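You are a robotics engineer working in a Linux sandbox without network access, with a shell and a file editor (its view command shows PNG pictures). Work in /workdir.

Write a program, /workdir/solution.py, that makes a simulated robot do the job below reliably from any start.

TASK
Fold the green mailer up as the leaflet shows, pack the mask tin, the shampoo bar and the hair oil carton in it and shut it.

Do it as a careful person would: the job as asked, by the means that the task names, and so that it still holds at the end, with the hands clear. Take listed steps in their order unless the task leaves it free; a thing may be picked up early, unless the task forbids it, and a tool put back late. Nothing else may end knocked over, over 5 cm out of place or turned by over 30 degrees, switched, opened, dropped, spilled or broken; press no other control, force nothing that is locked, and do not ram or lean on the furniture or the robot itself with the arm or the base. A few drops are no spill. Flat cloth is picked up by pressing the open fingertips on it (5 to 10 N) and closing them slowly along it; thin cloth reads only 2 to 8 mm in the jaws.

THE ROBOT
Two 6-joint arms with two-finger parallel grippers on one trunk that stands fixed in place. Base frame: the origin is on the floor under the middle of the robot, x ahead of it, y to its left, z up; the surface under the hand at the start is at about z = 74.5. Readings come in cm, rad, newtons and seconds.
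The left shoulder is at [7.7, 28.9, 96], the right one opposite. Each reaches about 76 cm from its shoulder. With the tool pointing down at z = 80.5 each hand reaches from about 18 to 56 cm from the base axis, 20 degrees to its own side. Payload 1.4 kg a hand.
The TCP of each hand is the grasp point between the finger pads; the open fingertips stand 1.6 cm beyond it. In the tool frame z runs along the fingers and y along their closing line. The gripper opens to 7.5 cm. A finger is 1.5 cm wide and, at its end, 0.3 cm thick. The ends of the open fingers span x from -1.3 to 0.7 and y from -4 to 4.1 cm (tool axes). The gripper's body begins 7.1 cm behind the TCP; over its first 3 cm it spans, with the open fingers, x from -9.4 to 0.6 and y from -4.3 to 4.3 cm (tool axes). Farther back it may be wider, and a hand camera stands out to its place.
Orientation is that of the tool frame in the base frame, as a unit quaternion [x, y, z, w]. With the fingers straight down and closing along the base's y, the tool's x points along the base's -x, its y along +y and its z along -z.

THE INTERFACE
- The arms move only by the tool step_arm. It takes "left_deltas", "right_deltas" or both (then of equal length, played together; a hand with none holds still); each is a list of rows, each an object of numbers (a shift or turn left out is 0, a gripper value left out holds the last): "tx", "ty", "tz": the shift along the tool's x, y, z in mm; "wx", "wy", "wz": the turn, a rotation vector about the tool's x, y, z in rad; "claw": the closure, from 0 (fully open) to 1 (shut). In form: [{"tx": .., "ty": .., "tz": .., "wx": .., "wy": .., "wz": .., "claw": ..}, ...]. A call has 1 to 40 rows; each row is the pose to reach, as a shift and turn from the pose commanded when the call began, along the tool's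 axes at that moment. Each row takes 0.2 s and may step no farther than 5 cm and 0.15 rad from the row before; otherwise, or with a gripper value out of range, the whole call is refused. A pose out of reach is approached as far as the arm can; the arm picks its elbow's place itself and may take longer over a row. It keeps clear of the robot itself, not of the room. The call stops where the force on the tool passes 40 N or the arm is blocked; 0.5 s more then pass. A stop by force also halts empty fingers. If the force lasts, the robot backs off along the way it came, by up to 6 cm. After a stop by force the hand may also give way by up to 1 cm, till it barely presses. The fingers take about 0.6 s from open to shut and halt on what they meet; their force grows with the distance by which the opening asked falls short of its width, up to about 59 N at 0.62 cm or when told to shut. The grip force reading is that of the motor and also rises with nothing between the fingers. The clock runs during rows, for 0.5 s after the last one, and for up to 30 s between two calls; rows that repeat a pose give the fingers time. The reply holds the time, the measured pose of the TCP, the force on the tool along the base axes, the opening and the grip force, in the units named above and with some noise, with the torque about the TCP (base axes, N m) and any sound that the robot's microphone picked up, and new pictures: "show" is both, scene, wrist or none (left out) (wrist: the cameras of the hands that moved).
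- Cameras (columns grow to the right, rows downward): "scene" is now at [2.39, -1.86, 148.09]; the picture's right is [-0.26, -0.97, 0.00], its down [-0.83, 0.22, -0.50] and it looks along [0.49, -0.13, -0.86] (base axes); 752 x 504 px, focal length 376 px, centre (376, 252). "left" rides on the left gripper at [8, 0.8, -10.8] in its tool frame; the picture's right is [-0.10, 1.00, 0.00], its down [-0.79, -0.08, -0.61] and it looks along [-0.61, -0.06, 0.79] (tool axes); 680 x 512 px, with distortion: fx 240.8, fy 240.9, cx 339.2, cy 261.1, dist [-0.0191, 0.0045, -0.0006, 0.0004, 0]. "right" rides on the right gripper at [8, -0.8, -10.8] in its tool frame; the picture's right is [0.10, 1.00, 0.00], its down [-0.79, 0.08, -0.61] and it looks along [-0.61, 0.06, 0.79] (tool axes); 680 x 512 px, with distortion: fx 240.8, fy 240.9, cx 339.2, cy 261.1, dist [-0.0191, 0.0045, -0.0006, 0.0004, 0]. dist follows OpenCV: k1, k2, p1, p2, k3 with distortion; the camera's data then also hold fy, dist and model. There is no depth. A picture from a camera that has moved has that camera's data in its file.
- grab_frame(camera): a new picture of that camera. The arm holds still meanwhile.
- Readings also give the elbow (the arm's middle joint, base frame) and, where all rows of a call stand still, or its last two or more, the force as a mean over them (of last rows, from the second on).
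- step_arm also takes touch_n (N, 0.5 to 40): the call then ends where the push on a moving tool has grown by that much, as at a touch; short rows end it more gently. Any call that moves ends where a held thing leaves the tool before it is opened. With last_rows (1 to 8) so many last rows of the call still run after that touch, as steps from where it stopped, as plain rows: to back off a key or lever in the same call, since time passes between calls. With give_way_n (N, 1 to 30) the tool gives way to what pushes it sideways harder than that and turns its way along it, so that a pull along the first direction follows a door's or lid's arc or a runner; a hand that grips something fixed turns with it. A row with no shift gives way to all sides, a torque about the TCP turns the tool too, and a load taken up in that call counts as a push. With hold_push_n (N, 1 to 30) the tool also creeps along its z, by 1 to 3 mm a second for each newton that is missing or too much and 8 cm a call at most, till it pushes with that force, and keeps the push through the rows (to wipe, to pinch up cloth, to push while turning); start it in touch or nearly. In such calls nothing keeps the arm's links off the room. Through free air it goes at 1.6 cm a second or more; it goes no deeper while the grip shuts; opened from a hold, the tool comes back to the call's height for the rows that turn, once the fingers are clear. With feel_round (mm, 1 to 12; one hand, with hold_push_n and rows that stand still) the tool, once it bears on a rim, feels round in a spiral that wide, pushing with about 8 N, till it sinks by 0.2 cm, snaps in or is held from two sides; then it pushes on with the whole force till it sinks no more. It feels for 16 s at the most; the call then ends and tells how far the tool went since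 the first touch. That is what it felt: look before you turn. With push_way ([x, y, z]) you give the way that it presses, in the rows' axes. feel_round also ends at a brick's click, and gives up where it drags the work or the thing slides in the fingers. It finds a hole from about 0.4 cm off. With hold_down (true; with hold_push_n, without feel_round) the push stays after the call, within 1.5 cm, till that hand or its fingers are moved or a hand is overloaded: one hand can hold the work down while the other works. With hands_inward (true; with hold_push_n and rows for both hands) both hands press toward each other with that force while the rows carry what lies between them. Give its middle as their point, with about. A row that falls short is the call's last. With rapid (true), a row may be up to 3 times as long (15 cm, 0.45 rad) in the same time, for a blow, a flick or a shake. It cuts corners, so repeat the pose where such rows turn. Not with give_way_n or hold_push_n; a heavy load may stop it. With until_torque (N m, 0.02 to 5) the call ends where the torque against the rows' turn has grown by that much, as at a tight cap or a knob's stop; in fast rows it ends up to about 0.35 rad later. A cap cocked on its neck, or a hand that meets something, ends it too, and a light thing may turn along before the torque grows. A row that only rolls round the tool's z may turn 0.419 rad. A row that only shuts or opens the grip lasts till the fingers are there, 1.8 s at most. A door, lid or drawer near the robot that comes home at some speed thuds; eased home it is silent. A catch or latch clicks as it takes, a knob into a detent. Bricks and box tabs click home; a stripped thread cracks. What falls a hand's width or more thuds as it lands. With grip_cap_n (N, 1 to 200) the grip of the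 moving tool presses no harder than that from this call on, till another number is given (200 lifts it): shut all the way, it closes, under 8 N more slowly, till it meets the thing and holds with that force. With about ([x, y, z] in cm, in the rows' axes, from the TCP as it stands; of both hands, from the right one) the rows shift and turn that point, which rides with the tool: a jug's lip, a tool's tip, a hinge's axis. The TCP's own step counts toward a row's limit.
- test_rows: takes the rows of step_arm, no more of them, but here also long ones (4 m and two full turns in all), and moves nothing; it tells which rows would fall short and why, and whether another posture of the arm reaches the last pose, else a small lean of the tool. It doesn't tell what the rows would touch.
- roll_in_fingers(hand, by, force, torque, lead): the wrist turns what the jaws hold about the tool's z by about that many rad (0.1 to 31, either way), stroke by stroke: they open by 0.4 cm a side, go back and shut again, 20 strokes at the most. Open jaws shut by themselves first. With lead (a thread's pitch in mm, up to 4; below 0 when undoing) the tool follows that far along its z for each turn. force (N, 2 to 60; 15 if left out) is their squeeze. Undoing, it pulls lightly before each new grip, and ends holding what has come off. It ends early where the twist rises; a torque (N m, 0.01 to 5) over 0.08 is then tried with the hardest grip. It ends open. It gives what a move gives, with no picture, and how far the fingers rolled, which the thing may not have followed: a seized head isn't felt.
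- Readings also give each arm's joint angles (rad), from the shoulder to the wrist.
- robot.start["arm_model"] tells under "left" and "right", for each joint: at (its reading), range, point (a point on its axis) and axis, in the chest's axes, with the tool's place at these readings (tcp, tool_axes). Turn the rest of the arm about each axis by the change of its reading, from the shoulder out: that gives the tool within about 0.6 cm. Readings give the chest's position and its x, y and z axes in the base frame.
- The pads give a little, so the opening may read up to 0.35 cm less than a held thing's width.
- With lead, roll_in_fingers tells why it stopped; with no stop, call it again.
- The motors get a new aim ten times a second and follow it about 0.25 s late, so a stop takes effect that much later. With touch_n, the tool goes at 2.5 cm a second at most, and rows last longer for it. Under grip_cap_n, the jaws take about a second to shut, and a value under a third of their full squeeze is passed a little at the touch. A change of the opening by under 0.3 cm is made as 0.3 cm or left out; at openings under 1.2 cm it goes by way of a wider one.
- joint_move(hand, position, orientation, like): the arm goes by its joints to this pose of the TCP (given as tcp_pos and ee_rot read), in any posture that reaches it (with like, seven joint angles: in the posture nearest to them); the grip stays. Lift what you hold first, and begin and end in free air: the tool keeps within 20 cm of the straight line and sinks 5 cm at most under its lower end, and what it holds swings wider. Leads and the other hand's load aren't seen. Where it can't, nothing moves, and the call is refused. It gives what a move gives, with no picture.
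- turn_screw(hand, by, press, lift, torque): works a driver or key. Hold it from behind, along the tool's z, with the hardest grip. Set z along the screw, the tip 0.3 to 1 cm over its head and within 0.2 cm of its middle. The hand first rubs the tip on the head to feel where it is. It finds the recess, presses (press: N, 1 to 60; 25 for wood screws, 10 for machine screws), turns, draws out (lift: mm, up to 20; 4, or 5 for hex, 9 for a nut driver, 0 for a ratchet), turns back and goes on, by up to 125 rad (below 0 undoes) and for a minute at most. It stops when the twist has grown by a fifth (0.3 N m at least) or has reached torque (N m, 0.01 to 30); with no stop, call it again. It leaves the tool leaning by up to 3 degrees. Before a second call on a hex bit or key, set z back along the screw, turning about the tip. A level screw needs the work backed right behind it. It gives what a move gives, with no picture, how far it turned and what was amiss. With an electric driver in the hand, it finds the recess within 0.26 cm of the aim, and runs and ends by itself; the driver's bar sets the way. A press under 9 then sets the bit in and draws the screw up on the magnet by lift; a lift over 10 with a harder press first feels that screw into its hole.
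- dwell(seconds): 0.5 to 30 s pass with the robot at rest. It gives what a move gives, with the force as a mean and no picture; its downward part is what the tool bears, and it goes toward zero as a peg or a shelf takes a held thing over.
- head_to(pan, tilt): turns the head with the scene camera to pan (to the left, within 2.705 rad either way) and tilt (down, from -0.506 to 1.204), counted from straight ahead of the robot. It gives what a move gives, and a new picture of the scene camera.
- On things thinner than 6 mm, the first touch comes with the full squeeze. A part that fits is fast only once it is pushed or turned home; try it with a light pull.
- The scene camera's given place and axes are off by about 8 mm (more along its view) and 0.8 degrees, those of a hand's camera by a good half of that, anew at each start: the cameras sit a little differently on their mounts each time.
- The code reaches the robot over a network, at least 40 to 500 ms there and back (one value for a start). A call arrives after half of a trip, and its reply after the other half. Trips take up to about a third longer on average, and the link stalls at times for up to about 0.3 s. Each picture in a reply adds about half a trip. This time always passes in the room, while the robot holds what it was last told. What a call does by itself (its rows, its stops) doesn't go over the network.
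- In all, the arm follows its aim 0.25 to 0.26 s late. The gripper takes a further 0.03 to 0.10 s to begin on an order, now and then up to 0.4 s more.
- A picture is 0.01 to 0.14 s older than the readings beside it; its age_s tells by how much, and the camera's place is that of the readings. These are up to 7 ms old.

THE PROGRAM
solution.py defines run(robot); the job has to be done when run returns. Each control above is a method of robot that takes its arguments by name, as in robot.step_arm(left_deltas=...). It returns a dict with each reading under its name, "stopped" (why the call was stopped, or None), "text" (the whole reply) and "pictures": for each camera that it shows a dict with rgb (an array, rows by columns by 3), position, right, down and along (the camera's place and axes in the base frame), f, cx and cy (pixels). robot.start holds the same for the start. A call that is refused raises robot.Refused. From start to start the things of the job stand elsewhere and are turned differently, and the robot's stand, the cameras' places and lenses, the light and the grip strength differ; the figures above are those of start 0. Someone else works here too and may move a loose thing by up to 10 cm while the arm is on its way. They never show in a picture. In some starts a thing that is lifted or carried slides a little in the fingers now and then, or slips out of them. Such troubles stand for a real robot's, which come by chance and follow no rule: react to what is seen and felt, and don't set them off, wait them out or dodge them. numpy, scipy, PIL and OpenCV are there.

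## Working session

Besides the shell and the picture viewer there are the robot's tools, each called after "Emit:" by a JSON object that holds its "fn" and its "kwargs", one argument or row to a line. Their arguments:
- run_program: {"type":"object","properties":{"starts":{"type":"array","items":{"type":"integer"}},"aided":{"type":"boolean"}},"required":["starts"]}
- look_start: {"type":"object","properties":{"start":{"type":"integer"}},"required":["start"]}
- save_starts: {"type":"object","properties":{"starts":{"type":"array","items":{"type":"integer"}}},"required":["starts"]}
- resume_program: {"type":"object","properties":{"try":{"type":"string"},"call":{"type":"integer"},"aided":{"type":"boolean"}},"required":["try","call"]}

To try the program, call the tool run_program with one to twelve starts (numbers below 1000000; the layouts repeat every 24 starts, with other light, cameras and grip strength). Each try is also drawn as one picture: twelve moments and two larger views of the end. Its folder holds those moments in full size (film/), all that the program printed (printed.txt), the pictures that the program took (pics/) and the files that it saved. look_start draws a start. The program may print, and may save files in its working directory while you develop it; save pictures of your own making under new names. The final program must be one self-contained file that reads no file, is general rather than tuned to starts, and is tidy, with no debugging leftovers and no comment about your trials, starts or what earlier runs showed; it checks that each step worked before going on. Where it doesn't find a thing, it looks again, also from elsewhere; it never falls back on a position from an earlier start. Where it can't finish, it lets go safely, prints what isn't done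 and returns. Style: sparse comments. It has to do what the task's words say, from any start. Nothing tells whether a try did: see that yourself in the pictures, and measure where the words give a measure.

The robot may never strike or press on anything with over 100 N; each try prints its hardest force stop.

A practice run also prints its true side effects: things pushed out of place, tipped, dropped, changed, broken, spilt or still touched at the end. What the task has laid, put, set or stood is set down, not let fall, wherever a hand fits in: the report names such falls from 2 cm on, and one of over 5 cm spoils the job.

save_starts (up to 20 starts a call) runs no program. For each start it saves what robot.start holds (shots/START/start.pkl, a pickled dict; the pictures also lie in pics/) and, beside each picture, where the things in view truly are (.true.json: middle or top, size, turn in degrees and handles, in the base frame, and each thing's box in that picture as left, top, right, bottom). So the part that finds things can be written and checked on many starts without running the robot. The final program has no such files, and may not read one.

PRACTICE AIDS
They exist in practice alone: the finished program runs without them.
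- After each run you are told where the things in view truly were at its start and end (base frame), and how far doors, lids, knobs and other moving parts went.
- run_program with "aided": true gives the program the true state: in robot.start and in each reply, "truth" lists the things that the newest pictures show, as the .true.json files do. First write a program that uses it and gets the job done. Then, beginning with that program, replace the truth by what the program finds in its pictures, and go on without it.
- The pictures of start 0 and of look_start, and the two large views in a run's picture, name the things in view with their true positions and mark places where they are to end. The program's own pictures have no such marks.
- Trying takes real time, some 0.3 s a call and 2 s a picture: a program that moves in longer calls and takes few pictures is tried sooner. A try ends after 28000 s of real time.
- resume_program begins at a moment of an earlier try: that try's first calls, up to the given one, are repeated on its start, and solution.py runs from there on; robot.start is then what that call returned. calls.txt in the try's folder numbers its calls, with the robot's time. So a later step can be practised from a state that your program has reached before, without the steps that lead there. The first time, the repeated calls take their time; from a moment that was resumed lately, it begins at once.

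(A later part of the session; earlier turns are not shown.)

```bash
cd /workdir; for s in 19 20 16 12; do echo "== $s"; tail -5 runs/060_start$s/printed.txt; done; cat lg; cat dev/x_dev.py
```

```text
== 19
== 20
== 16
== 12
#!/bin/sh
# usage: lg run start [pattern]  -- compact log
f=runs/$1_start$2/log.txt
if [ -n "$3" ]; then grep -E "$3" $f | cut -c1-190; else grep -vE "^   (cp|slide|seen|taken|over . err|down|dragged)|held off|things |^aside" $f | cut -c1-150 | tr -s ' ' | awk '/^==/{printf "\n%s |", $0; next}{printf "%s;", $0}'; echo; fi


import pickle, time, os
np.set_printoptions(precision=2, suppress=True, linewidth=200)
LOG = open('log.txt', 'w')
def log(*a):
    print(*a, file=LOG, flush=True)

DEV = dict(G=np.eye(4), n=0, calls=0, rec=True, seen=None)
_note = Rig.note
def noting(self, reply):
    _note(self, reply)
    for k, v in reply.items():
        if not re.match(r'(left|right)_|(left|right) joints|chest|head pan|t$|text|stopped|pictures|truth|arm_model|taken|stops so far', k): log('EXTRA', reply['t'], k, v)
Rig.note = noting

class Spy:
    """Counts calls and gathers the truth."""
    def __init__(self, robot):
        self.robot, self.start, self.truth = robot, robot.start, {}
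    def __getattr__(self, name):
        def call(**k):
            r = getattr(self.robot, name)(**k)
            DEV['calls'] += 1
            if name == 'grab_frame': self.truth.update({t['name']: t for t in r.get('truth') or []})
            return r
        return call

def report(A, hand, tag='', M=np.eye(4)):
    arm = A.arm[hand]
    D, C = inv(M) @ arm.at(), inv(M) @ arm.aim.T
    p = apply(C, arm.aim.point)
    log('  ', tag, hand[0], 'err', (apply(D, arm.aim.point) - p).round(1), 'F', (arm.exerts() @ M[:3, :3]).round(0), 'w', arm.width(), A.reply['stopped'] or '')

def short(n):
    return ''.join(w[0] for w in n.split()[2:]).upper() if n != 'green mailer lid' else 'lid'

NAMES = dict(FW='front', BW='back', lid='lid', TF='tuck')
for c, s in (('L', -1), ('R', 1)):
    NAMES.update({c + 'OW': ('outer', s), c + 'WT': ('top', s), c + 'IW': ('inner', s), c + 'FE': ('front ear', s), c + 'BE': ('back ear', s), c + 'LW': ('wing', s)})

def truth(A, tag='', cam='scene'):
    pass

def truth_box(T, box):
    m = T.get('green mailer')
    M = DEV['G'] @ lying(*m['centre'][:2], m['yaw']) if m else box.M
    return Mailer(M, {**box.angle, **{NAMES[short(t['name'])]: t['now'] for t in T.values() if 'now' in t}})

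def record(A, tag, cams, box, views=None, **more):
    if views is None:
        A.robot.truth = {}
        views = {c: A.look(c) for c in cams}
    DEV['n'] += 1
    if DEV['rec']:
        pickle.dump(dict(views={c: dict(T=v.T, f=v.f, c=v.c, dist=v.dist, png=cv2.imencode('.png', v.rgb)[1]) for c, v in views.items()}, truth=A.robot.truth, G=DEV['G'],
                     arms={h: (a.at(), a.width()) for h, a in A.arm.items()}, tag=tag, prior=(box.M, box.angle), things=[t.T for t in A.things], **more), open(f"rec_{DEV['n']:03d}.pkl", 'wb'))
    return views, A.robot.truth

SHORT = {v: k for k, v in NAMES.items()}
_sighting = sighting
def sighting(A, cameras=('scene',) + HANDS):
    A.robot.truth = {}
    seen = _sighting(A, cameras)
    fit = seen.fit
    def fitting(prior):
        box = fit(prior)
        _, T = record(A, 'observe', cameras, prior, dict(zip(cameras, seen.views)))
        true, old = truth_box(T, box), DEV['seen'] or {}
        news = {n: a for n, a in box.angle.items() if abs(a - old.get(n, 0)) > 2.5 or abs(a - true.angle[n]) > 4}
        DEV['seen'] = {**old, **news}
        log(f"      obs{DEV['n']} q{seen.share(box):.2f}", box.M[:2, 3].round(1), round(heading(box.M)), *[f'POSE ERR {gap(true.M, box.M)[0]:.1f}'] * (not near(true.M, box.M, 0.4, 1.5)),
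            *[f"{SHORT[n]}={a:.0f}" + f"/{true.angle[n]:.0f}" * int(abs(a - true.angle[n]) > 2.5) for n, a in news.items()])
        return box
    seen.fit = fitting
    return seen

def close_look(A, hand, thing):
    views, T = record(A, 'thing', (hand,), Mailer(np.eye(4)), name=thing.name)
    return views[hand]

def held(A, hand, thing, G):
    if not AIDED: return
    _, T = record(A, 'held', (hand,), Mailer(np.eye(4)), name=thing.name, grip=G)
    t = T.get(thing.name)
    if t: log('      held off', (apply(inv(A.arm[hand].at() @ inv(G)), apply(DEV['G'], t['centre'])) - thing.size[2] / 2 * EZ).round(1), 'tilt', t['tilt'])

def checkpoint(job, what):
    A = job.rig
    state = dict(arms={h: dict(x=a.cal.x, frame=a.cal.frame, sent=a.sent, slack=a.slack, trim=a.trim, aim=vars(a.aim)) for h, a in A.arm.items()}, seat=A.scene_seat,
                 table=vars(A.table), things=[t.T for t in job.things], box=(job.box.M, job.box.angle), dev=DEV)
    pickle.dump(state, open(f"cp_{DEV['calls']}.pkl", 'wb'))
    T = A.robot.truth
    if what.startswith(('set', 'pack', 'ready')):
        log('      things', *[f"{th.name.split()[-1]} {th.T[:2, 3].round(1)} e{(th.T[:2, 3] - apply(DEV['G'], T[th.name]['centre'])[:2]).round(1)}" for th in job.things if th.name in T])
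    log('   cp', DEV['calls'])

def restore(job, path):
    d, A = pickle.load(open('/workdir/runs/' + path + '.pkl', 'rb')), job.rig
    for h, a in A.arm.items():
        s = d['arms'][h]
        a.cal.x, a.cal.frame, a.sent, a.slack, a.trim, a.aim = s['x'], s['frame'], s['sent'], s['slack'], s['trim'], Aim(**s['aim'])
    A.scene_seat, A.table, job.box = d['seat'], Table.__new__(Table), Mailer(*d['box'])
    vars(A.table).update(d['table'])
    for th, T in zip(job.things, d['things']): th.T = T
    DEV.update(d['dev']); DEV['seen'] = None

def begin(job):
    job.get_ready()
    t = job.rig.table
    log('table', t.front, t.back, t.right, t.left)
    m = job.rig.robot.truth.get('green mailer')
    if m: DEV['G'] = job.box.M @ inv(lying(*m['centre'][:2], m['yaw']))
    job.find_things(job.things)
    checkpoint(job, 'ready')

def gaps(A, hand, aim, box, skip=()):
    w = aim.width if aim.width is not None else A.arm[hand].aim.width
    parts = capsules(hand, aim.T, w)
    g = {n: point_gaps(aim.T, w, parts, box.cloud([n])).min() for n in PANELS if n not in skip}
    o = A.arm[OTHER[hand]]
    near = ' '.join(f"{n if isinstance(n, str) else n[0] + '+-'[n[1] < 0]}={v:.1f}" for n, v in sorted(g.items(), key=lambda e: e[1])[:3])
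    return f'room {A.arm[hand].room(aim):.2f} slab {slab_gap(parts):.1f} low {lowest(parts) - TABLE:.1f} arm {arm_gap(parts, capsules(o.hand, o.aim.T, o.aim.width)):.1f} | {near}'

AIDED = True
def guarded(robot, *steps):
    global AIDED
    AIDED = 'truth' in robot.start
    job = Job(Spy(robot)); DEV_ROBOT.append(job.rig.robot)
    try:
        for step in steps: step(job)
        log('FINISHED', job.rig.reply['t'])
    except Exception:
        import traceback
        log('FAILED', job.rig.reply['t'], traceback.format_exc(limit=-3))

_locate = locate
def locate(thing, views, centre, reach, z=TABLE):
    T = _locate(thing, views, centre, reach, z)
    t = DEV_ROBOT[0].truth.get(thing.name) if AIDED and DEV_ROBOT else None
    if t:
        c = apply(DEV['G'], t['centre'])
        true = pose((*c[:2], z), DEV['G'][:3, :3] @ rot(EZ, t['yaw']))
        if (T is None and len(views) == 1) or (T is not None and gap(T, true)[0] > 1.5):
            log('VISION FAIL', thing.name, 'rec', DEV['n'], len(views), None if T is None else T[:2, 3], c)
            return true
    return T
DEV_ROBOT = []
```

```bash
cd /workdir && cat dev/c_arms.py dev/j_job.py
```

```text
# ---------------------------------------------------------------- moving

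def tool(tip, z, x, finger=0.0):
    """The tool pose with fingers along z and camera toward x that puts a fingertip (at y = finger) on a point."""
    z = unit(z)
    x = unit(x - z * np.dot(x, z))
    R = np.column_stack([x, np.cross(z, x), z])
    return pose(tip - R @ [0, finger, TIP], R)


def lever(hand, q, point):
    """Joint torques (N m) for each newton of a force at a point given in tool axes."""
    T, p, axes = chain(hand, q)
    return np.cross(axes, apply(T, point) - p) / 100


class Aim:
    """A true tool pose, with the opening and the force that the tool is to exert at a point of its own."""

    def __init__(self, T, width=None, push=(0, 0, 0), point=(0, 0, TIP)):
        self.T, self.width, self.push, self.point = T, width, np.array(push, float), np.array(point, float)

    def toward(self, other, s):
        width = self.width if other.width is None else self.width + s * (other.width - self.width)
        return Aim(blend(self.T, other.T, s), width, self.push + s * (other.push - self.push), other.point if other.push.any() else self.point)

    def but(self, **changes):
        return Aim(**{**vars(self), **changes})


def aside(hand):
    return Aim(pose([30, 34 * SIDE[hand], 95], DOWN), 7.5)


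def overhead(hand):
    return Aim(tool(np.array([49, 35 * SIDE[hand], 96]), EX * sind(20) - EZ * cosd(20), -EX), 7.5)


def lookout(hand):
    """A place out of the head camera's way from which the hand's camera sees the mailer past its fingers."""
    s = SIDE[hand]
    way = np.array([cosd(62), -s * sind(62), 0])
    return Aim(tool(np.array([33, 24 * s, 100]), way * sind(40) - EZ * cosd(40), -way))


class Arm:
    """One arm: what was asked of it, and the soft joints between an order and the true pose."""

    def __init__(self, hand, reply):
        self.hand, self.cal, self.reply = hand, Calibration(hand), reply
        self.sent = read_pose(reply, hand)
        self.slack, self.trim = np.zeros(6), np.zeros(6)
        self.aim = Aim(self.at(), 7.5)

    def read(self):
        return joints(self.hand, read_pose(self.reply, self.hand))[0]

    def strain(self):
        return STIFFNESS * (self.read() - joints(self.hand, self.sent)[0] + self.slack + self.trim)

    def true_joints(self):
        q = self.read()
        return q + self.cal.slip(weight_torques(self.hand, q) + self.strain(), self.slack)

    def at(self):
        return self.cal.stand() @ chain(self.hand, self.true_joints())[0]

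    def solve(self, T):
        return joints(self.hand, inv(self.cal.stand()) @ T)

    def width(self):
        return self.reply[self.hand + '_width']

    def exerts(self):
        weigh = 1 / (STIFFNESS * FRICTION)
        return np.linalg.lstsq(lever(self.hand, self.read(), self.aim.point) * weigh[:, None], -self.strain() * weigh, rcond=None)[0]

    def motors(self, aim):
        q, room = self.solve(aim.T)
        load = -lever(self.hand, q, aim.point) @ aim.push
        return q - self.cal.slip(weight_torques(self.hand, q) + load, self.slack) - load / STIFFNESS, room

    def room(self, aim):
        q, room = self.motors(aim)
        return room if room < 0 else min(room, joints(self.hand, chain(self.hand, q)[0])[1])

    def within_reach(self, aim):
        """The aim itself or, at the edge of the reach, one that is turned a little about its point."""
        spot, turn = apply(aim.T, aim.point), np.zeros(3)

        def turned(turn):
            return aim.but(T=pose(spot) @ small(np.r_[0, 0, 0, turn]) @ pose(-spot) @ aim.T)
        while (room := self.room(turned(turn))) < 0.01:
            slope = np.array([self.room(turned(turn + e)) - room for e in np.eye(3)])
            turn += slope * min((0.016 - room) / (slope @ slope + 1e-12), 2 / (np.linalg.norm(slope) + 1e-9))
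            if not 0.1 < np.linalg.norm(turn) < 14:
                raise Trouble(f'a place is out of the {self.hand} arm\'s reach')
        return turned(turn)

    def way(self, aims, step):
        rows, last = [], self.aim
        for aim in aims:
            aim = aim if isinstance(aim, Aim) else Aim(aim)
            d, a = gap(*(chain(self.hand, self.motors(x)[0])[0] for x in (last, aim)))
            squeeze = 0 if aim.width is None else abs(aim.width - last.width)
            n = int(np.ceil(max(d / step, a / min(6.5, 4 * step), squeeze / (2 * step), 1)))
            rows += [last.toward(aim, (k + 1) / n) for k in range(n)]
            last = rows[-1]
        return rows

    def rows(self, aims):
        """The rows of one call that lead through the aims."""
        start, before, out = inv(self.sent), self.solve(self.aim.T)[0], []
        for self.aim in aims:
            q = self.solve(self.aim.T)[0]
            self.slack = np.clip(self.slack + 2 * (q - before), -FRICTION, FRICTION)
            self.trim = self.trim * np.exp(-np.abs(q - before).max() / 0.3)
            self.sent, before = chain(self.hand, self.motors(self.aim)[0] + self.slack + self.trim)[0], q
            D = start @ self.sent
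            values = np.r_[D[:3, 3] * 10, rotvec(D[:3, :3]), np.clip(1 - self.aim.width / 7.5, 0, 1)]
            out.append(dict(zip(('tx', 'ty', 'tz', 'wx', 'wy', 'wz', 'claw'), values.tolist())))
        return out


class Rig:
    """The robot, moved and read in true base coordinates."""

    def __init__(self, robot):
        self.robot, self.arm = robot, {h: Arm(h, robot.start) for h in HANDS}
        self.scene_seat, self.clicks = np.eye(4), 0
        self.table, self.things, self.load = None, [], None
        self.note(robot.start)

    def note(self, reply):
        self.reply = self.arm['left'].reply = self.arm['right'].reply = reply
        self.clicks += str(reply.get('heard')).count('click')

    def look(self, camera):
        view = View(self.robot.grab_frame(camera=camera)['pictures'][camera])
        if camera == 'scene':
            view.T = view.given @ self.scene_seat
        else:
            arm = self.arm[camera]
            view.read, view.slack = read_pose(self.reply, camera), arm.slack
            view.T = arm.at() @ inv(view.read) @ view.given @ arm.cal.seat()
        return view

    def clear(self, hand, aims, floor=-np.inf):
        """Whether a way is within reach and keeps off the other arm, the robot's top plate and a floor level."""
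        arm, other = self.arm[hand], self.arm[OTHER[hand]]
        rest = capsules(other.hand, other.aim.T, other.aim.width)
        for row in arm.way(aims, 4):
            parts = capsules(hand, row.T, row.width)
            if arm.room(row) < 0.02 or arm_gap(parts, rest) < 1.5 or slab_gap(parts) < 2 or lowest(parts) < floor:
                return False
        return True

    def wall_gap(self, parts):
        return min(slab_gap(parts) - 0.5, self.table.room(np.array(parts[:2]), parts[2]) - 1)

    def obstacles(self, box, but=None):
        return np.vstack([box.cloud(), self.table.leaflet] + [thing.cloud() for thing in self.things if thing is not but])

    def route(self, hand, goal, points):
        """Aims that lead to a goal around the given points, the other arm, the table and the walls."""
        arm, other = self.arm[hand], self.arm[OTHER[hand]]
        rest, width = capsules(other.hand, other.aim.T, other.aim.width), max(arm.aim.width, arm.width())
        stand, rng, nearest = arm.cal.stand(), np.random.default_rng(0), cKDTree(points)

        def gaps(q):
            T = stand @ chain(hand, q)[0]
            parts, load = capsules(hand, T, width), apply(T, [[0, 0, TIP]] if self.load is None else self.load)
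            floor = min(load[:, 2].min(), lowest(parts) + 0.3) - TABLE
            things = min(point_gaps(T, width, parts, points).min(), nearest.query(load)[0].min())
            return T, np.array([things, floor, self.wall_gap(parts), arm_gap(parts, rest), 40 * arm.solve(T)[1] - 2])
        ends = [arm.solve(T)[0] for T in (arm.aim.T, goal.T)]
        funnels = [gaps(q) for q in ends]

        def free(p, q):
            for s in rng.permutation(np.linspace(0, 1, int(np.abs((q - p) * [50, 50, 40, 28, 22, 10]).max() / 1.5) + 3)[1:]):
                T, now = gaps(p + s * (q - p))
                if (now < np.min([np.minimum(at - 0.15 + 0.25 * gap(T, E)[0], 2) for E, at in funnels], axis=0)).any():
                    return False
            return True

        def ends_tree(q):
            T = stand @ chain(hand, q)[0]
            exits = [arm.solve(shifted(T, d))[0] for d in (-7 * T[:3, 2], 7 * EZ, 14 * EZ)]
            return [[q]] + [[q, p] for p in exits if free(q, p)]
        path = ends if free(*ends) else None
        trees = [] if path else [ends_tree(q) for q in ends]
        for k in range(0 if path else 1500):
            middle = ends[0] + rng.random() * (ends[1] - ends[0]) + rng.normal(size=6) * min(0.5, 0.15 + k / 400)
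            links = [min(tree, key=lambda way: np.abs(way[-1] - middle).sum()) for tree in trees]
            reached = [free(way[-1], middle) for way in links]
            if all(reached):
                path = links[0] + [middle] + links[1][::-1]
                break
            for tree, way, joined in zip(trees, links, reached):
                tree += [way + [middle]] * joined
        if not path:
            raise Trouble(f'there is no free way for the {hand} hand')
        for _ in range(40 if len(path) > 2 else 0):
            (i, u), (j, v) = (divmod(s, 1) for s in np.sort(rng.uniform(0, len(path) - 1, 2)))
            p, q = (path[int(n)] + w * (path[int(n) + 1] - path[int(n)]) for n, w in ((i, u), (j, v)))
            if i < j and free(p, q):
                path = path[:int(i) + 1] + [p, q] + path[int(j) + 1:]
        line = np.vstack([np.linspace(p, q, 12)[1:] for p, q in zip(path, path[1:])])
        aims, last = [], arm.aim.T
        for T, ahead in zip(*(stand @ chain(hand, part)[0] for part in (line[:-1], line[1:]))):
            if np.max(np.array(gap(last, ahead)) / [3.5, 6]) > 1:
                aims.append(Aim(T))
                last = T
        return aims + [goal.but(width=None)]

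    def travel(self, hand, goal, box, but=None):
        aim, goal = self.arm[hand].aim, self.arm[hand].within_reach(goal)
        if goal.width is not None and goal.width < aim.width:
            self.go(hand, aim.but(width=goal.width), step=4, grip=200)
        self.go(hand, *self.route(hand, goal, self.obstacles(box, but)), goal, step=4)

    def park(self, box, *hands, station=lookout):
        for hand in hands or sorted(HANDS, key=lambda h: -self.arm[h].aim.T[2, 3]):
            if not near(self.arm[hand].aim.T, station(hand).T, 0.5, 2):
                self.travel(hand, station(hand), box)

    def move(self, step=2.5, grip=None, **aims):
        """Takes one or both arms through their aims."""
        ways = {h: self.arm[h].way(a if isinstance(a, list) else [a], step) for h, a in aims.items()}
        ways = {h: self.arm[h].way(list(map(self.arm[h].within_reach, way)), 4) for h, way in ways.items()}
        while ways:
            count, start = min(40, max(map(len, ways.values()))), {h: self.arm[h].aim for h in HANDS}
            parts = {h: (way + way[-1:] * count)[:count] for h, way in ways.items()}
            rows = {h + '_deltas': self.arm[h].rows(part) for h, part in parts.items()}
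            self.note(self.robot.step_arm(**rows, **({'grip_cap_n': grip} if grip else {})))
            why = self.reply['stopped'] or 'out of reach' * ('out of reach' in self.reply['text'])
            if not why:
                ways = {h: way[count:] for h, way in ways.items() if way[count:]}
                continue
            log('STOP', self.reply['t'], why)
            for arm in self.arm.values():
                arm.sent = read_pose(self.reply, arm.hand)
                arm.aim = Aim(arm.at(), arm.aim.width)
            if 'left the tool' not in why or self.load is not None:
                raise Trouble(why)
            done = int(re.search(r'row (\d+)', why)[1]) - 1
            left = {h: ways[h][min(done, len(ways[h]) - 1):] if h in ways else [start[h]] for h in HANDS}
            ways = {h: self.arm[h].way(way[:1], step) + way[1:] for h, way in left.items()}

    def go(self, hand, *aims, step=2.5, grip=None):
        self.move(step, grip, **{hand: list(aims)})

    def follow(self, hand, *aims, step=0.7, limit=5):
        """Goes through the aims in short calls, each of which pushes harder by what the last one fell short."""
        arm, extra = self.arm[hand], np.zeros(3)
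        for aim in arm.way(aims, step):
            self.go(hand, aim.but(push=aim.push + extra))
            J = lever(hand, arm.read(), aim.point)
            short = (apply(aim.T, aim.point) - apply(arm.at(), aim.point)) / 100
            extra = np.clip(extra + 0.5 * np.linalg.solve(J.T @ (J / STIFFNESS[:, None]), short), -limit, limit)

    def wait(self, seconds):
        self.note(self.robot.dwell(seconds=seconds))

    def settle(self, *hands, within=0.08):
        """Works off what the joints' friction has left of the way, in free air."""
        for _ in range(3):
            off = [h for h in hands if np.linalg.norm(apply(self.arm[h].at(), [0, 0, TIP]) - apply(self.arm[h].aim.T, [0, 0, TIP])) > within]
            if not off:
                return
            for h in off:
                arm = self.arm[h]
                miss = np.clip(arm.solve(arm.aim.T)[0] - arm.true_joints(), -0.02, 0.02)
                arm.trim += 0.8 * miss
                arm.slack = np.clip(arm.slack + 2 * miss, -FRICTION, FRICTION)
            self.move(**{h: self.arm[h].aim for h in off})


def sighting(rig, cameras=('scene',) + HANDS):
    return Sighting([rig.look(camera) for camera in cameras], {hand: (arm.at(), arm.width()) for hand, arm in rig.arm.items()})


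def observe(rig, box):
    """The mailer as all cameras show it, given how it is expected to be."""
    seen = sighting(rig)
    box = seen.fit(box)
    if seen.share(box) < 0.6:
        raise Moved('the mailer is not as it should be')
    return box


def confirm(rig, hand, box):
    """Makes sure, before a hand touches it, that the mailer is still where it was seen."""
    seen = sighting(rig, [hand])
    now = seen.refine(box)
    if (seen.share(now) < 0.6 or not near(now.M, box.M, 0.6, 2.5)) and not near(observe(rig, box).M, box.M, 0.7, 3):
        raise Moved('the mailer has been moved')


# ---------------------------------------------------------------- the job

EAR_SET = 76


class Job:
    """The steps in the leaflet's order, each tried until the cameras show that it has worked."""

    def __init__(self, robot):
        self.rig, self.box = Rig(robot), None
        self.things = self.rig.things = new_things()

    def get_ready(self):
        rig = self.rig
        rig.note(rig.robot.head_to(pan=0, tilt=1.05))
        rig.move(4, **{hand: aside(hand) for hand in HANDS})
        for _ in range(3):
            M = calibrate(rig)
            if M is not None:
                self.box, rig.table = Mailer(M), Table(rig.look('scene'), M)
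                return
        raise Trouble('the flat mailer is not to be seen')

    def find_things(self, things):
        """Looks for the things from where the hands are, and then from elsewhere."""
        rig, table, views = self.rig, self.rig.table, []
        low, high = np.array([table.front, table.right]) + 4, np.array([table.back + 6, min(table.left, 60)]) - 4
        for station in (None, overhead, aside, lookout):
            if station:
                rig.park(self.box, station=station)
            views += [rig.look(camera) for camera in ('scene',) + HANDS]
            found = [(thing, locate(thing, views, (low + high) / 2, (high - low) / 2)) for thing in things]
            for thing, T in found:
                thing.T = thing.T if T is None else T
                thing.T = shifted(T, 0.3 * EZ) if T is not None and in_mailer(self.box, thing) else thing.T
            things = [thing for thing, T in found if T is None]
            if not things:
                return
        raise Trouble(f'the {things[0].name} is not to be seen')

    def let_go(self):
        """Takes the load off both hands, opens them a little and draws them back."""
        rig, rig.load = self.rig, None
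        for hand, arm in rig.arm.items():
            if not near(arm.aim.T, lookout(hand).T, 1, 5):
                rig.go(hand, Aim(arm.at(), min(7.5, arm.width() + 1.5)), grip=200)
        for hand, arm in rig.arm.items():
            T = arm.aim.T
            exits = [Aim(shifted(T, d)) for d in (-7 * T[:3, 2], -4 * T[:3, 2] + 3 * EZ, 5 * EZ)]
            exits = [aim for aim in exits if arm.room(aim) > 0.02 and rig.wall_gap(capsules(hand, aim.T, arm.aim.width)) > 0]
            if exits and T[2, 3] < 98.5:
                rig.go(hand, exits[0], step=1.2)

    def look(self):
        """Parks the hands and finds the mailer, from elsewhere if need be."""
        for station in (lookout, overhead, aside):
            self.rig.park(self.box, station=station)
            try:
                self.box = observe(self.rig, self.box)
                return
            except Moved as trouble:
                log('LOST', trouble)
        raise Trouble('the mailer is not to be seen')

    def until(self, what, done, step, *args, tries=3, place=None, check=None):
        """Repeats a step, with the hands clear and a fresh look after each try, until it is done."""
        for _ in range(tries):
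            if done():
                return
            if place is not None and not near(self.box.M, place, 2.2, 5):
                self.bring(place)
            log('==', what, self.rig.reply['t'])
            failed = False
            try:
                self.box = step(self.rig, self.box, *args) or self.box
            except Trouble as trouble:
                log('TROUBLE', trouble)
                failed = True
                self.let_go()
                self.box = sighting(self.rig).fit(self.box)
            self.look()
            if check:
                check(failed)
            checkpoint(self, what)
        if not done():
            raise Trouble(f'could not {what}')

    def bring(self, place):
        self.until('bring the mailer to its place', lambda: near(self.box.M, place, 1.6, 3.5), move_mailer, place, tries=9)

    def folded(self, least, *names):
        return lambda: all(self.box.angle[name] > least for name in names)

    def clear_table(self):
        areas = swept_areas(self.box.M, self.rig.table)
        for thing in sorted(self.things, key=lambda thing: -abs(thing.T[1, 3])):
            self.until(f'set the {thing.name} aside', lambda: distance_from(areas, apply(thing.T, thing.outline())).min() > 1,
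                       set_aside, thing, areas, tries=6, check=lambda failed: failed and self.find_things([thing]))

    def fold_tray(self):
        until, folded, (across, facing) = self.until, self.folded, work_places(self.rig.table)
        until('lift the front wall', lambda: folded(28, 'front')() or folded(25, 'back')(), lift_front_wall, tries=10, place=across)
        until('fold the back wall up', lambda: folded(62, 'back')() or folded(50, 'front', 'back')(), fold_back_wall, place=across)
        until('fold the front wall up', folded(50, 'front'), stand_front_wall)
        for s in (-1, 1):
            until('fold the ears in', folded(EAR_SET, ('back ear', s), ('front ear', s)), fold_ears, s, place=facing)
        for s in (-1, 1):
            until('roll a side wall in', lambda: self.box.locked(s), fold_side, s, place=facing)

    def pack(self):
        def in_place(thing):
            x, y, _ = apply(inv(self.box.M @ thing.slot), thing.T[:3, 3])
            return abs(x) < 2.6 and abs(y) < 1.6

        def check(failed):
            view = self.rig.look('scene')
            lost = [other for other in self.things if (in_mailer(self.box, other) and not seen_inside(other, view)) or (failed and other is thing)]
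            if lost:
                self.find_things(lost)
        for thing in self.things:
            self.until(f'pack the {thing.name}', lambda: in_place(thing), pack, thing, tries=6, place=work_places(self.rig.table)[1], check=check)

    def shut(self):
        until, folded, facing = self.until, self.folded, work_places(self.rig.table)[1]
        for s in (1, -1):
            until('fold a wing of the lid in', folded(87, ('wing', s)), fold_wing, s, place=facing)
        until('fold the tuck flap in', folded(45, 'tuck'), fold_tuck, place=facing)
        until('shut the lid', folded(84, 'lid'), close_lid, place=facing)
```

```bash
cd /workdir && for s in 19 20 16 12; do echo "== $s"; tail -32 runs/060_start$s/log.txt | cut -c1-200; done
```

```text
== 19
== pack the hair oil carton 1014.5
   dragged l err [-1.9 -0.  -2. ] F [0. 0. 0.] w 0.0 
   seen hair oil carton [ 8.2 -2.3] 8
TROUBLE the hair oil carton has been moved
      obs45 q0.93 [41.8  0.8] -90
      obs46 q0.95 [41.8  0.8] -89
   inside mask tin 0.95 [0. 0.]
   inside shampoo bar 1.0 [ 0.  -0.1]
      things tin [42.   3.5] e[-0.2  0.1] bar [41.9 -2.8] e[-0.2 -0.2] carton [66.3 18.3] e[0.1 0.4]
   cp 499
== pack the hair oil carton 1042.7
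   dragged l err [-2.1  0.  -2.1] F [1. 0. 1.] w 0.0 
VISION FAIL hair oil carton rec 47 1 None [66.62 17.81 75.7 ]
   seen hair oil carton [10.21 -2.01] 0
TROUBLE the hair oil carton has been moved
      obs48 q0.93 [41.8  0.7] -90
      obs49 q0.95 [41.8  0.8] -89 lid=3
   inside mask tin 0.95 [ 0.  -0.1]
   inside shampoo bar 1.0 [0.1 0. ]
      things tin [42.   3.4] e[-0.2 -0. ] bar [42.  -2.8] e[-0.1 -0.2] carton [66.7 18.2] e[0.1 0.4]
   cp 519
FAILED 1070.5 Traceback (most recent call last):
  File "solution.py", line 2104, in guarded
    for step in steps: step(job)
                       ~~~~^^^^^
  File "solution.py", line 1966, in pack
    self.until(f'pack the {thing.name}', lambda: in_place(thing), pack, thing, tries=6, place=work_places(self.rig.table)[1], check=check)
    ~~~~~~~~~~^^^^^^^^^^^^^^^^^^^^^^^^^^^^^^^^^^^^^^^^^^^^^^^^^^^^^^^^^^^^^^^^^^^^^^^^^^^^^^^^^^^^^^^^^^^^^^^^^^^^^^^^^^^^^^^^^^^^^^^^^^^^
  File "solution.py", line 1931, in until
    raise Trouble(f'could not {what}')
<run_path>.Trouble: could not pack the hair oil carton

== 20
      obs40 q0.92 [42.5 -0.1] -89 RWT=90/83 RIW=90/96
STOP 1158.3 stopped in row 21 (right hand): the held thing left the tool; the commanded pose is now the measured one
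   wing r err [ 0.7  0.7 -0.1] F [-3. -1. -0.] w 1.22 
      obs41 q0.94 [42.3  0.2] -89 RWT=90/83 RIW=90/96 RLW=88
   cp 487
== fold a wing of the lid in 1187.9
      obs42 q0.91 [41.9  0.1] -89 RWT=90/83 RIW=90/96 RLW=92
   wing l err [-1.2  0.9 -0.2] F [ 6. -0.  0.] w 1.08 
      obs43 q0.92 [41.6 -0.1] -89 BW=91 RWT=90/83 RIW=90/96 RLW=89 LLW=93
   cp 509
== fold the tuck flap in 1255.9
      obs44 q0.90 [41.5 -0.1] -89 RWT=90/83 RIW=90/96
TROUBLE a place is out of the right arm's reach
      obs45 q0.90 [41.3 -0. ] -89 RWT=90/83 RIW=90/96
      obs46 q0.92 [41.3  0.1] -89 RWT=90/83 RIW=90/96
   cp 532
== fold the tuck flap in 1294.9
      obs47 q0.87 [41.2 -0.1] -89 RWT=90/83 RIW=90/96
   tuck r err [-0.2 -0.1  0.5] F [ 0. -0. -1.] w 0.27 
TROUBLE a place is out of the right arm's reach
      obs48 q0.84 [41.8  0.1] -89 TF=49 RWT=90/83 RIW=90/96 RLW=86/90
FAILED 1334.2 Traceback (most recent call last):
  File "solution.py", line 889, in park
    self.travel(hand, station(hand), box)
    ~~~~~~~~~~~^^^^^^^^^^^^^^^^^^^^^^^^^^
  File "solution.py", line 884, in travel
    self.go(hand, *self.route(hand, goal, self.obstacles(box, but)), goal, step=4)
                   ~~~~~~~~~~^^^^^^^^^^^^^^^^^^^^^^^^^^^^^^^^^^^^^^
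  File "solution.py", line 866, in route
    raise Trouble(f'there is no free way for the {hand} hand')
<run_path>.Trouble: there is no free way for the right hand

== 16
      obs28 q0.94 [42.9  3.7] -88 RWT=90 RIW=90
   cp 366
== pack the mask tin 994.0
EXTRA 1010.0 left hand out of reach, approached as far as the arm can row 18 (row 18: the arm would meet the other arm; short by 0.7 cm and 0.0 rad)
STOP 1010.0 out of reach
TROUBLE out of reach
EXTRA 1011.8 left hand out of reach, approached as far as the arm can row 1 (row 1: the arm would meet the other arm; short by 0.3 cm and 0.0 rad)
STOP 1011.8 out of reach
FAILED 1011.8 Traceback (most recent call last):
  File "solution.py", line 884, in travel
    self.go(hand, *self.route(hand, goal, self.obstacles(box, but)), goal, step=4)
    ~~~~~~~^^^^^^^^^^^^^^^^^^^^^^^^^^^^^^^^^^^^^^^^^^^^^^^^^^^^^^^^^^^^^^^^^^^^^^^
  File "solution.py", line 915, in go
    self.move(step, grip, **{hand: list(aims)})
    ~~~~~~~~~^^^^^^^^^^^^^^^^^^^^^^^^^^^^^^^^^^
  File "solution.py", line 909, in move
    raise Trouble(why)
<run_path>.Trouble: out of reach

During handling of the above exception, another exception occurred:

Traceback (most recent call last):
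  File "solution.py", line 1891, in let_go
    rig.go(hand, Aim(arm.at(), min(7.5, arm.width() + 1.5)), grip=200)
    ~~~~~~^^^^^^^^^^^^^^^^^^^^^^^^^^^^^^^^^^^^^^^^^^^^^^^^^^^^^^^^^^^^
  File "solution.py", line 915, in go
    self.move(step, grip, **{hand: list(aims)})
    ~~~~~~~~~^^^^^^^^^^^^^^^^^^^^^^^^^^^^^^^^^^
  File "solution.py", line 909, in move
    raise Trouble(why)
<run_path>.Trouble: out of reach

== 12
   cp 304
== lift the front wall 677.5
   flick r err [1.4 8.3 1.6] F [-1. -1. -1.] w 1.5 
      obs26 q0.97 [42.5 -6.9] -3
   cp 319
== lift the front wall 718.7
   flick r err [1.2 8.4 1.6] F [-0. -1. -1.] w 1.5 
      obs27 q0.97 [42.5 -6.9] -3
   cp 334
== lift the front wall 759.1
   flick r err [1.2 8.4 1.6] F [-0. -0. -2.] w 1.5 
      obs28 q0.97 [42.5 -7. ] -3
   cp 349
== lift the front wall 799.8
   flick r err [1.3 8.4 1.5] F [-1. -1. -1.] w 1.5 
      obs29 q0.98 [42.6 -7.1] -3
   cp 364
== lift the front wall 840.1
   flick r err [1.3 8.4 1.6] F [-0. -1. -2.] w 1.5 
      obs30 q0.98 [42.6 -7.2] -3
   cp 379
FAILED 879.5 Traceback (most recent call last):
  File "solution.py", line 2104, in guarded
    for step in steps: step(job)
                       ~~~~^^^^^
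  File "solution.py", line 1947, in fold_tray
    until('lift the front wall', lambda: folded(28, 'front')() or folded(25, 'back')(), lift_front_wall, tries=10, place=across)
    ~~~~~^^^^^^^^^^^^^^^^^^^^^^^^^^^^^^^^^^^^^^^^^^^^^^^^^^^^^^^^^^^^^^^^^^^^^^^^^^^^^^^^^^^^^^^^^^^^^^^^^^^^^^^^^^^^^^^^^^^^^^^
  File "solution.py", line 1931, in until
    raise Trouble(f'could not {what}')
<run_path>.Trouble: could not lift the front wall
```

```bash
cd /workdir && cat dev/g_items.py dev/h_lid.py
```

```text
# ---------------------------------------------------------------- the three things

PACKING_LEAN = -32


class Thing:
    """A thing to pack. Its frame: origin in the middle of its underside, x the way that the fingers close on it."""

    def __init__(self, name, size, colour, slot, is_round=False):
        self.name, self.size, self.colour, self.round, self.T = name, np.array(size), colour, is_round, None
        self.slot = pose((slot, 0.4, HALF_BOARD), rot(EZ, 180))

    def turns(self):
        return [pose((0, 0, 0), rot(EZ, a)) for a in range(0, 360, 30 if self.round else 180)]

    def outline(self):
        w, d, _ = self.size / 2
        if self.round:
            return np.array([(w * cosd(a), w * sind(a), 0) for a in range(0, 360, 20)])
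        return np.array([(w, -d, 0), (w, d, 0), (-w, d, 0), (-w, -d, 0)])

    def cloud(self, T=None):
        rim = along_outline(self.outline(), 0.9)[0]
        return apply(self.T if T is None else T, np.r_[rim + 0.8 * EZ, rim + self.size[2] * EZ, rim / 2 + self.size[2] * EZ])

    def grip(self, lean):
        R = rot(EX, lean) @ np.column_stack([EY, EX, -EZ])
        return pose((self.size[2] - 0.75) * EZ - (TIP - 0.55) * R[:, 2], R)


def new_things():
    return [Thing('mask tin', (5.5, 5.5, 2.4), 'white', -3.0, True), Thing('shampoo bar', (4.0, 5.6, 2.0), 'pink', 3.75),
            Thing('hair oil carton', (2.4, 7.2, 2.2), 'yellow', 0.5)]


def hulls(mask):
    filled = np.zeros(mask.shape, np.uint8)
    joined = cv2.morphologyEx(mask.astype(np.uint8), cv2.MORPH_CLOSE, np.ones((11, 11)))
    for contour in cv2.findContours(joined, cv2.RETR_EXTERNAL, cv2.CHAIN_APPROX_SIMPLE)[0]:
        if len(contour) > 3 and max(cv2.boundingRect(contour)[2:]) < 200:
            cv2.fillConvexPoly(filled, cv2.convexHull(contour), 1)
    return filled > 0


def colour_votes(view, colour):
    """For each pixel: 1 for a thing's own colour, a half for its label, 0 for what is dark and -1 for the rest."""
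    red, blue, light = np.moveaxis(view.tones, -1, 0)
    white = (red + blue + 0.2 * np.minimum(light, 0) < -0.17) & (red > -0.32) & (red < -0.03) & (light > -0.7)
    white = cv2.morphologyEx(white.astype(np.uint8), cv2.MORPH_OPEN, np.ones((3, 3))) > 0
    own = {'pink': (red > 0.05) & (red - blue > 0.3) & (blue < -0.1) & (light > -1.7), 'yellow': (blue > 0.3) & (red > -0.14) & (light > -1.7)}
    own['white'] = white & ~hulls(own['pink']) & ~hulls(own['yellow'] & (light > -0.5))
    votes = -((light > -0.7) | (red < -0.4)).astype(np.float32)
    votes[hulls(own[colour]) | (cv2.morphologyEx((own[colour] | white).astype(np.uint8), cv2.MORPH_CLOSE, np.ones((7, 7))) > 0)] = 0.5
    votes[own[colour]] = 1
    return votes


def locate(thing, views, centre, reach, z=TABLE):
    """Where a thing stands on a level within reach of a centre, from its silhouette in the views; or None."""
    votes, top = [colour_votes(view, thing.colour) for view in views], z + thing.size[2] * (1 if thing.round else 0.5)
    grid = level(*(np.arange(c - r - 5, c + r + 5, 0.4) for c, r in zip(centre, np.broadcast_to(reach, 2))), top)
    peaks = np.zeros(grid.shape[:2], np.float32)
    for view, vote in zip(views, votes):
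        own = view.sample((vote == 1).astype(np.float32), grid)
        peaks = np.maximum(peaks, cv2.GaussianBlur(own, (0, 0), 3.5) - 2 * cv2.blur(own, (35, 35)))
    best = (0, None)
    for _ in range(4):
        _, height, _, (j, i) = cv2.minMaxLoc(peaks)
        cv2.circle(peaks, (j, i), 12, 0, -1)
        if height > 0.08:
            best = max(best, fit_thing(thing, views, votes, grid[i, j], z), key=lambda found: found[0])
    return best[1] if best[0] > 0.8 else None


def fit_thing(thing, views, votes, spot, z):
    """The pose near a spot whose silhouette gathers the most votes, and how well the best view bears it out."""
    cell, half = 0.1, 60
    grid = level(*(c + cell * np.arange(-half - 30, half + 31) for c in spot[:2]), spot[2])
    maps = [view.sample(vote, grid) for view, vote in zip(views, votes)]

    def shape(view, yaw):
        rim = apply(pose((*spot[:2], z), rot(EZ, yaw)), thing.outline())
        corners, eye = np.r_[rim + thing.size[2] * EZ, rim[:0] if thing.round or z > TABLE else rim], view.T[:3, 3]
        flat = eye + (corners - eye) * (spot[2] - eye[2]) / (corners[:, 2:] - eye[2])
        hull = cv2.convexHull(np.int32(((flat - spot)[:, 1::-1] / cell + half) * 16))
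        return cv2.fillConvexPoly(np.zeros((2 * half + 1,) * 2, np.float32), hull, 1, shift=4)
    weights, best = [(view.f[0] / np.linalg.norm(view.T[:3, 3] - spot)) ** 2 for view in views], (-np.inf,)
    for step, span in ((12, 90), (2, 12)):
        for yaw in [0] if thing.round else np.arange(-span, span, step) + (best[1] if span < 90 else 0):
            _, score, _, (j, i) = cv2.minMaxLoc(sum(w * cv2.matchTemplate(m, shape(v, yaw), cv2.TM_CCORR) for v, m, w in zip(views, maps, weights)))
            best = max(best, (score, yaw, i, j))
    _, yaw, i, j = best
    sure = []
    for view, m in zip(views, maps):
        inside, patch = shape(view, yaw), m[i:i + 2 * half + 1, j:j + 2 * half + 1]
        core, ring = patch[cv2.erode(inside, np.ones((6, 6))) > 0], patch[cv2.dilate(inside, np.ones((27, 27))) > cv2.dilate(inside, np.ones((11, 11)))]
        sure.append(min(np.mean(core > 0.2), (1.25 if thing.round else 2.5) * np.mean(core > 0.75)) - 2 * np.mean(ring > 0.75))
    return max(sure), pose((*grid[i + half, j + half, :2], z), rot(EZ, yaw))


def grip_room(rig, hand, T, width, points, rise):
    """The smallest margin, in reach or in distance, of a hand that comes down from above."""
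    margin = min(10 * rig.arm[hand].room(Aim(shifted(T, height * EZ))) - 0.6 for height in (0, rise))
    for height in (0, rise / 2, rise):
        if margin > 0:
            E = shifted(T, height * EZ)
            parts = capsules(hand, E, width)
            margin = min(margin, rig.wall_gap(parts) - 1.5, point_gaps(E, width, parts, points).min() + 0.3)
    return margin


def ways_to_take(rig, thing, points, leans, skews):
    """Each free way of taking a thing: its cost, the hand, its lean, the thing's pose as held, and the opening."""
    ways = []
    for hand, lean, skew in product(HANDS, leans, skews[:1] if thing.round else skews):
        options = []
        for turn, spare in product(thing.turns(), (1.9, 1.3)):
            start = thing.T @ turn @ pose((0, 0, 0), rot(EZ, skew))
            width = thing.size[0] + spare + abs(skew) / 25
            room = grip_room(rig, hand, start @ thing.grip(lean), width, points, 5)
            if room > 0:
                ease = min(rig.arm[hand].room(Aim(start @ thing.grip(lean))), 0.5)
                options.append((abs(lean) / 8 + abs(skew) / 3 - 8 * min(room, 1) - 10 * ease - spare, hand, lean, start, width))
        ways += sorted(options, key=lambda way: way[0])[:1]
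    return sorted(ways, key=lambda way: way[0])


def free_spots(rig, thing, areas):
    """Places outside the given areas where a thing can wait, lengthwise to a shoulder, each with a cost."""
    table, spots = rig.table, []
    grid = level(np.arange(table.front + 5, 68, 1.5), np.arange(table.right + 9, min(table.left - 9, 55), 1.5)).reshape(-1, 3)
    for spot in grid[distance_from(areas, grid) > np.hypot(*thing.size[:2]) / 2 + 2]:
        distance, way = from_shoulder('left' if spot[1] > 0 else 'right', spot)
        crowd = min(np.linalg.norm(other.T[:3, 3] - spot) for other in rig.things if other is not thing)
        if 27 < distance < 60 and crowd > 10 and np.linalg.norm(table.leaflet - spot, axis=1).min() > 10:
            cost = np.linalg.norm(spot - thing.T[:3, 3]) / 3 + abs(distance - 45) / 3 + max(0, 13 - crowd)
            spots.append((cost, pose(spot, np.column_stack([np.cross(way, EZ), way, EZ]))))
    return sorted(spots, key=lambda spot: spot[0])[:80]


def confirm_thing(rig, hand, thing):
    """Looks at a thing from just above it and returns the small shift that brings the last sighting onto it."""
    before = thing.T
    seen = locate(thing, [close_look(rig, hand, thing)], before[:2, 3], 12, before[2, 3])
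    if seen is None:
        raise Moved(f'the {thing.name} is not where it was')
    thing.T = min((seen @ turn for turn in thing.turns()), key=lambda T: gap(T, before)[1]) if not thing.round else pose(seen[:3, 3], before[:3, :3])
    log('   seen', thing.name, thing.T[:2, 3] - before[:2, 3], round(gap(thing.T, before)[1]))
    if gap(thing.T, before)[0] > 1.2 or gap(thing.T, before)[1] > 15:
        raise Moved(f'the {thing.name} has been moved')
    return thing.T @ inv(before)


def carry(rig, box, thing, way, goal, rise):
    """Takes the thing up and sets it down at a goal, which it comes down to from a height."""
    _, hand, lean, start, width = way
    G, arm = thing.grip(lean), rig.arm[hand]
    rig.travel(hand, Aim(shifted(start @ G, 5 * EZ), width), box)
    start = confirm_thing(rig, hand, thing) @ start
    rig.go(hand, Aim(shifted(start @ G, 1.8 * EZ)))
    rig.settle(hand)
    rig.go(hand, Aim(start @ G), step=1)
    rig.go(hand, Aim(start @ G, 0), grip=18)
    report(rig, hand, 'taken')

    def check_hold():
        if abs(arm.width() - thing.size[0]) > 0.5:
            raise Trouble(f'the {thing.name} is not held as it should be')
    check_hold()
    rig.load, arm.aim = apply(inv(G), thing.cloud(np.eye(4))) - 0.8 * G[2, :3], arm.aim.but(width=0)
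    rig.go(hand, Aim(shifted(start @ G, (8 if in_mailer(box, thing) else 2.8) * EZ)), step=1.5)
    rig.travel(hand, Aim(shifted(goal @ G, rise * EZ)), box, but=thing)
    check_hold()
    rig.settle(hand)
    report(rig, hand, 'over'); held(rig, hand, thing, G)
    rig.go(hand, Aim(shifted(goal @ G, 0.6 * EZ)), step=1.2)
    rig.settle(hand)
    rig.go(hand, Aim(goal @ G, push=(0, 0, -2)), step=0.4)
    report(rig, hand, 'down')
    check_hold()
    rig.load, thing.T = None, goal
    rig.go(hand, Aim(goal @ G, thing.size[0] + (0.5 if in_mailer(box, thing) else 1.2)), step=4)
    rig.go(hand, Aim(shifted(goal @ G, max(rise, 5) * EZ)), step=1, grip=200)
    if not in_mailer(box, thing):
        rig.go(hand, arm.aim.but(width=7.5))
        confirm_thing(rig, hand, thing)


def in_mailer(box, thing):
    x, y, _ = apply(inv(box.M), thing.T[:3, 3])
    return abs(x) < 9 and abs(y) < 5.5 and box.angle['front'] > 60


def seen_inside(thing, view):
    """Whether the head's camera shows the thing lying on the mailer's floor near where it was put."""
    z = TABLE + 2 * HALF_BOARD
    sure, T = fit_thing(thing, [view], [colour_votes(view, thing.colour)], np.r_[thing.T[:2, 3], z + thing.size[2]], z)
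    log('   inside', thing.name, round(sure, 2), T[:2, 3] - thing.T[:2, 3])
    thing.T = T if sure > 0.6 else thing.T
    return sure > 0.6


def draw_nearer(rig, box, thing):
    """Draws a thing that is too far off for a grip toward the shoulder, by a fingertip on its nearer end."""
    hand = 'left' if thing.T[1, 3] > 0 else 'right'
    tip = min((apply(thing.T, (0, s * (thing.size[1] / 2 - 1.2), thing.size[2])) for s in (1, -1)), key=lambda p: from_shoulder(hand, p)[0])
    way, roll = from_shoulder(hand, tip)[1], 70 * SIDE[hand]
    rig.travel(hand, fingertip(hand, tip + 4 * EZ, roll=roll), box)
    others = np.vstack([box.cloud()] + [other.cloud() for other in rig.things if other is not thing])
    track = [tip]
    while len(track) < 11 and np.linalg.norm((others - track[-1] + way)[:, :2], axis=1).min() > 3:
        track.append(track[-1] - way)
    drag(rig, {hand: track}, 3, roll)
    thing.T = shifted(thing.T, track[-1] - tip)
    rig.go(hand, rig.arm[hand].aim.but(width=7.5))
    confirm_thing(rig, hand, thing)


def set_aside(rig, box, thing, areas):
    """Moves a thing out of the areas, to where it is easy to take for packing."""
    points = rig.obstacles(box, thing)
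    ways = ways_to_take(rig, thing, points, (0, -15, 15, -30, 30, -44), (0, 22, -22))
    if not ways:
        return draw_nearer(rig, box, thing)
    for (_, spot), way in sorted(product(free_spots(rig, thing, areas), ways), key=lambda pair: pair[0][0] + pair[1][0]):
        for turn in thing.turns()[::3 if thing.round else 1]:
            if grip_room(rig, way[1], spot @ turn @ thing.grip(way[2]), thing.size[0] + 1.2, points, 5) > 0.3:
                log('aside', thing.name, way[1], way[2], spot[:2, 3])
                return carry(rig, box, thing, way, spot @ turn, 2.8)
    raise Trouble(f'there is no room to set the {thing.name} aside')


def pack(rig, box, thing):
    """Sets a thing in its place in the mailer, or first where a hand can take it the right way round."""
    ways = ways_to_take(rig, thing, rig.obstacles(box, thing), (PACKING_LEAN,), (0, 12, -12))
    if not ways:
        return set_aside(rig, box, thing, [apply(box.M, rectangle(-18, 18, -14, 16))])
    if thing is rig.things[-1]:
        spread_things(rig, box, thing)
    carry(rig, box, thing, ways[0], box.M @ thing.slot, 8)


def spread_things(rig, box, carton):
    """Opens the fingers between the tin and the bar, which slides them apart to leave room for the carton."""
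    hand, T = 'left', box.M @ shifted(carton.slot @ carton.grip(PACKING_LEAN), -0.5 * EZ)
    rig.travel(hand, Aim(shifted(T, 7 * EZ), 0), box)
    confirm(rig, hand, box)
    rig.go(hand, Aim(shifted(T, 2.2 * EZ)), step=1.5)
    rig.settle(hand)
    rig.go(hand, Aim(T), step=1)
    rig.go(hand, Aim(T, 3.5), step=0.3)
    rig.go(hand, Aim(T, 2), Aim(shifted(T, 7 * EZ)), step=1.2)


# ---------------------------------------------------------------- the lid

def wing_finger(box, s, a, force=0.0, off=0.0):
    """The leading finger on a wing, while the other one passes behind the lid, which gives way to the push."""
    z = -(EY * cosd(66) + s * EX * sind(66))
    R = box.frames()['lid'][:3, :3] @ tool(np.zeros(3), z, -s * np.cross(EZ, z))[:3, :3]
    radius, width = np.interp(a, [90, 150], [4.2, 3.4]), np.interp(a, [95, 110, 140, 160], [6.2, 5.4, 2.6, 1.2])
    give = np.interp(a, [0, 20, 50, 100], [0, 13, 13, 0]) * (force > 0)
    stage = box.folded({('wing', s): a, 'lid': box.angle['lid'] + give})
    return touching(stage, ('wing', s), ((8.7 + radius) * s, 17.6), R, force, off, width, np.sign(R[:, 1] @ box.normal('lid')))


def fold_wing(rig, box, s, top=160):
    hand, name = end_hand(s), ('wing', s)
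    box = observe(rig, hold_front_wall(rig, box, -s, 88))
    start = box.angle[name]
    rig.travel(hand, wing_finger(box, s, start, off=1.5), box)
    rig.go(hand, *[wing_finger(box, s, a, np.interp(a, [0, 20, 100, 140], [1, 3, 3, 0])) for a in np.linspace(start, top, 16)], step=1)
    rig.wait(6)
    report(rig, hand, 'wing', box.M); truth(rig, 'held')
    rig.go(hand, *[wing_finger(box, s, a) for a in np.linspace(top, 75, 6)], wing_finger(box, s, 75, off=1.5), step=1.2)
    return release_front_wall(rig, box.folded({name: 92}), -s, 88)


def on_tuck(box, width=0.0, back=0.0, slant=50):
    z = -(EY * cosd(slant) + EX * sind(slant))
    return Aim(box.M @ box.frames()['tuck'] @ tool(np.array([3.5, 26.3, 0]) - back * z, z, np.cross(EZ, z)), width)


def fold_tuck(rig, box, top=104):
    """Pinches the tuck flap and rolls it forward about its crease, the lid leaning back to make room."""
    def grip(a, width=0.0, back=0.0):
        return on_tuck(box.folded({'tuck': a, 'lid': box.angle['lid'] - np.interp(a, [30, 100], [6, 20]) * min(a / 30, 1)}), width, back)
    box = observe(rig, hold_front_wall(rig, box, -1, 88))
    start = box.angle['tuck']
    rig.travel('right', grip(start, 3.5, 6.5), box)
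    rig.go('right', grip(start, 3.5), grip(start), step=1.2)
    rig.go('right', *map(grip, np.linspace(start, top, 12)), step=1.2)
    rig.wait(6)
    report(rig, 'right', 'tuck', box.M); truth(rig, 'over')
    rig.go('right', *map(grip, np.linspace(top, 68, 5)), on_tuck(box.folded({'tuck': 68, 'lid': -6})), step=1.2)
    rig.go('right', *[on_tuck(box.folded({'tuck': 64, 'lid': -4}), 3.5, back) for back in (0, 7)], step=1.2)
    return release_front_wall(rig, box.folded({'tuck': 58}), -1, 88)


def astride_lid(box, lid, tuck, lean, push, spare=0.0, width=None):
    """The front fingertip on the tuck flap and the rear one on the lid or `spare` off it; with a width, only the rear one."""
    stage = box.folded({'lid': lid, 'tuck': tuck})
    R = rot(EX, lean) @ rot(EY, 32) @ np.column_stack([EX, -EY, -EZ])
    corner, normal = np.array([0.5, 0, TIP]), stage.normal('lid')
    front, rear = stage.point('tuck', 0.5, 26.9, -HALF_BOARD), stage.point('lid', 0.5, 19.3, -HALF_BOARD)
    if width is None:
        width = np.clip((front - rear) @ normal / (R[:, 1] @ normal) + spare, 0, 7.5)
        tip, point = front, corner + width / 2 * EY
    else:
        tip, point = rear, corner - width / 2 * EY
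    return Aim(box.M @ pose(tip - R @ point, R), width, (0, 0, -push), corner)


def close_lid(rig, box):
    """Takes lid and tuck flap between the fingers, lowers them until the flap is behind the front wall, and presses the lid home."""
    hand, lid, tuck = 'right', box.angle['lid'], box.angle['tuck']
    first = astride_lid(box, lid, tuck, 10, 0, 1.5)
    rig.travel(hand, raised(first, 2), box)
    confirm(rig, hand, box)
    rig.go(hand, first, step=1)
    rig.follow(hand, *[astride_lid(box, *stage) for stage in (
        (lid + 3, 80, 8, 2.5, 0.8), (lid + 6, 100, 6, 4.5, 0.2), (12, 122, 8, 5), (35, 122, 18, 3.5), (55, 122, 30, 3), (67, 120, 36, 3))], step=1.2)
    report(rig, hand, 'lid', box.M); truth(rig, 'lid')
    rig.follow(hand, astride_lid(box, 70, 0, 10, 3, width=4.4), astride_lid(box, 73, 0, -5, 3, width=6.2), step=2.5)
    report(rig, hand, 'lid', box.M); truth(rig, 'lid')
    for force in (5, 12):
        rig.go(hand, astride_lid(box, 90, 0, -5, force, width=6.2), step=0.6)
    rig.wait(6)
    lift_off(rig, hand, 10)
    return box.folded({'lid': 90, 'tuck': 90})
```

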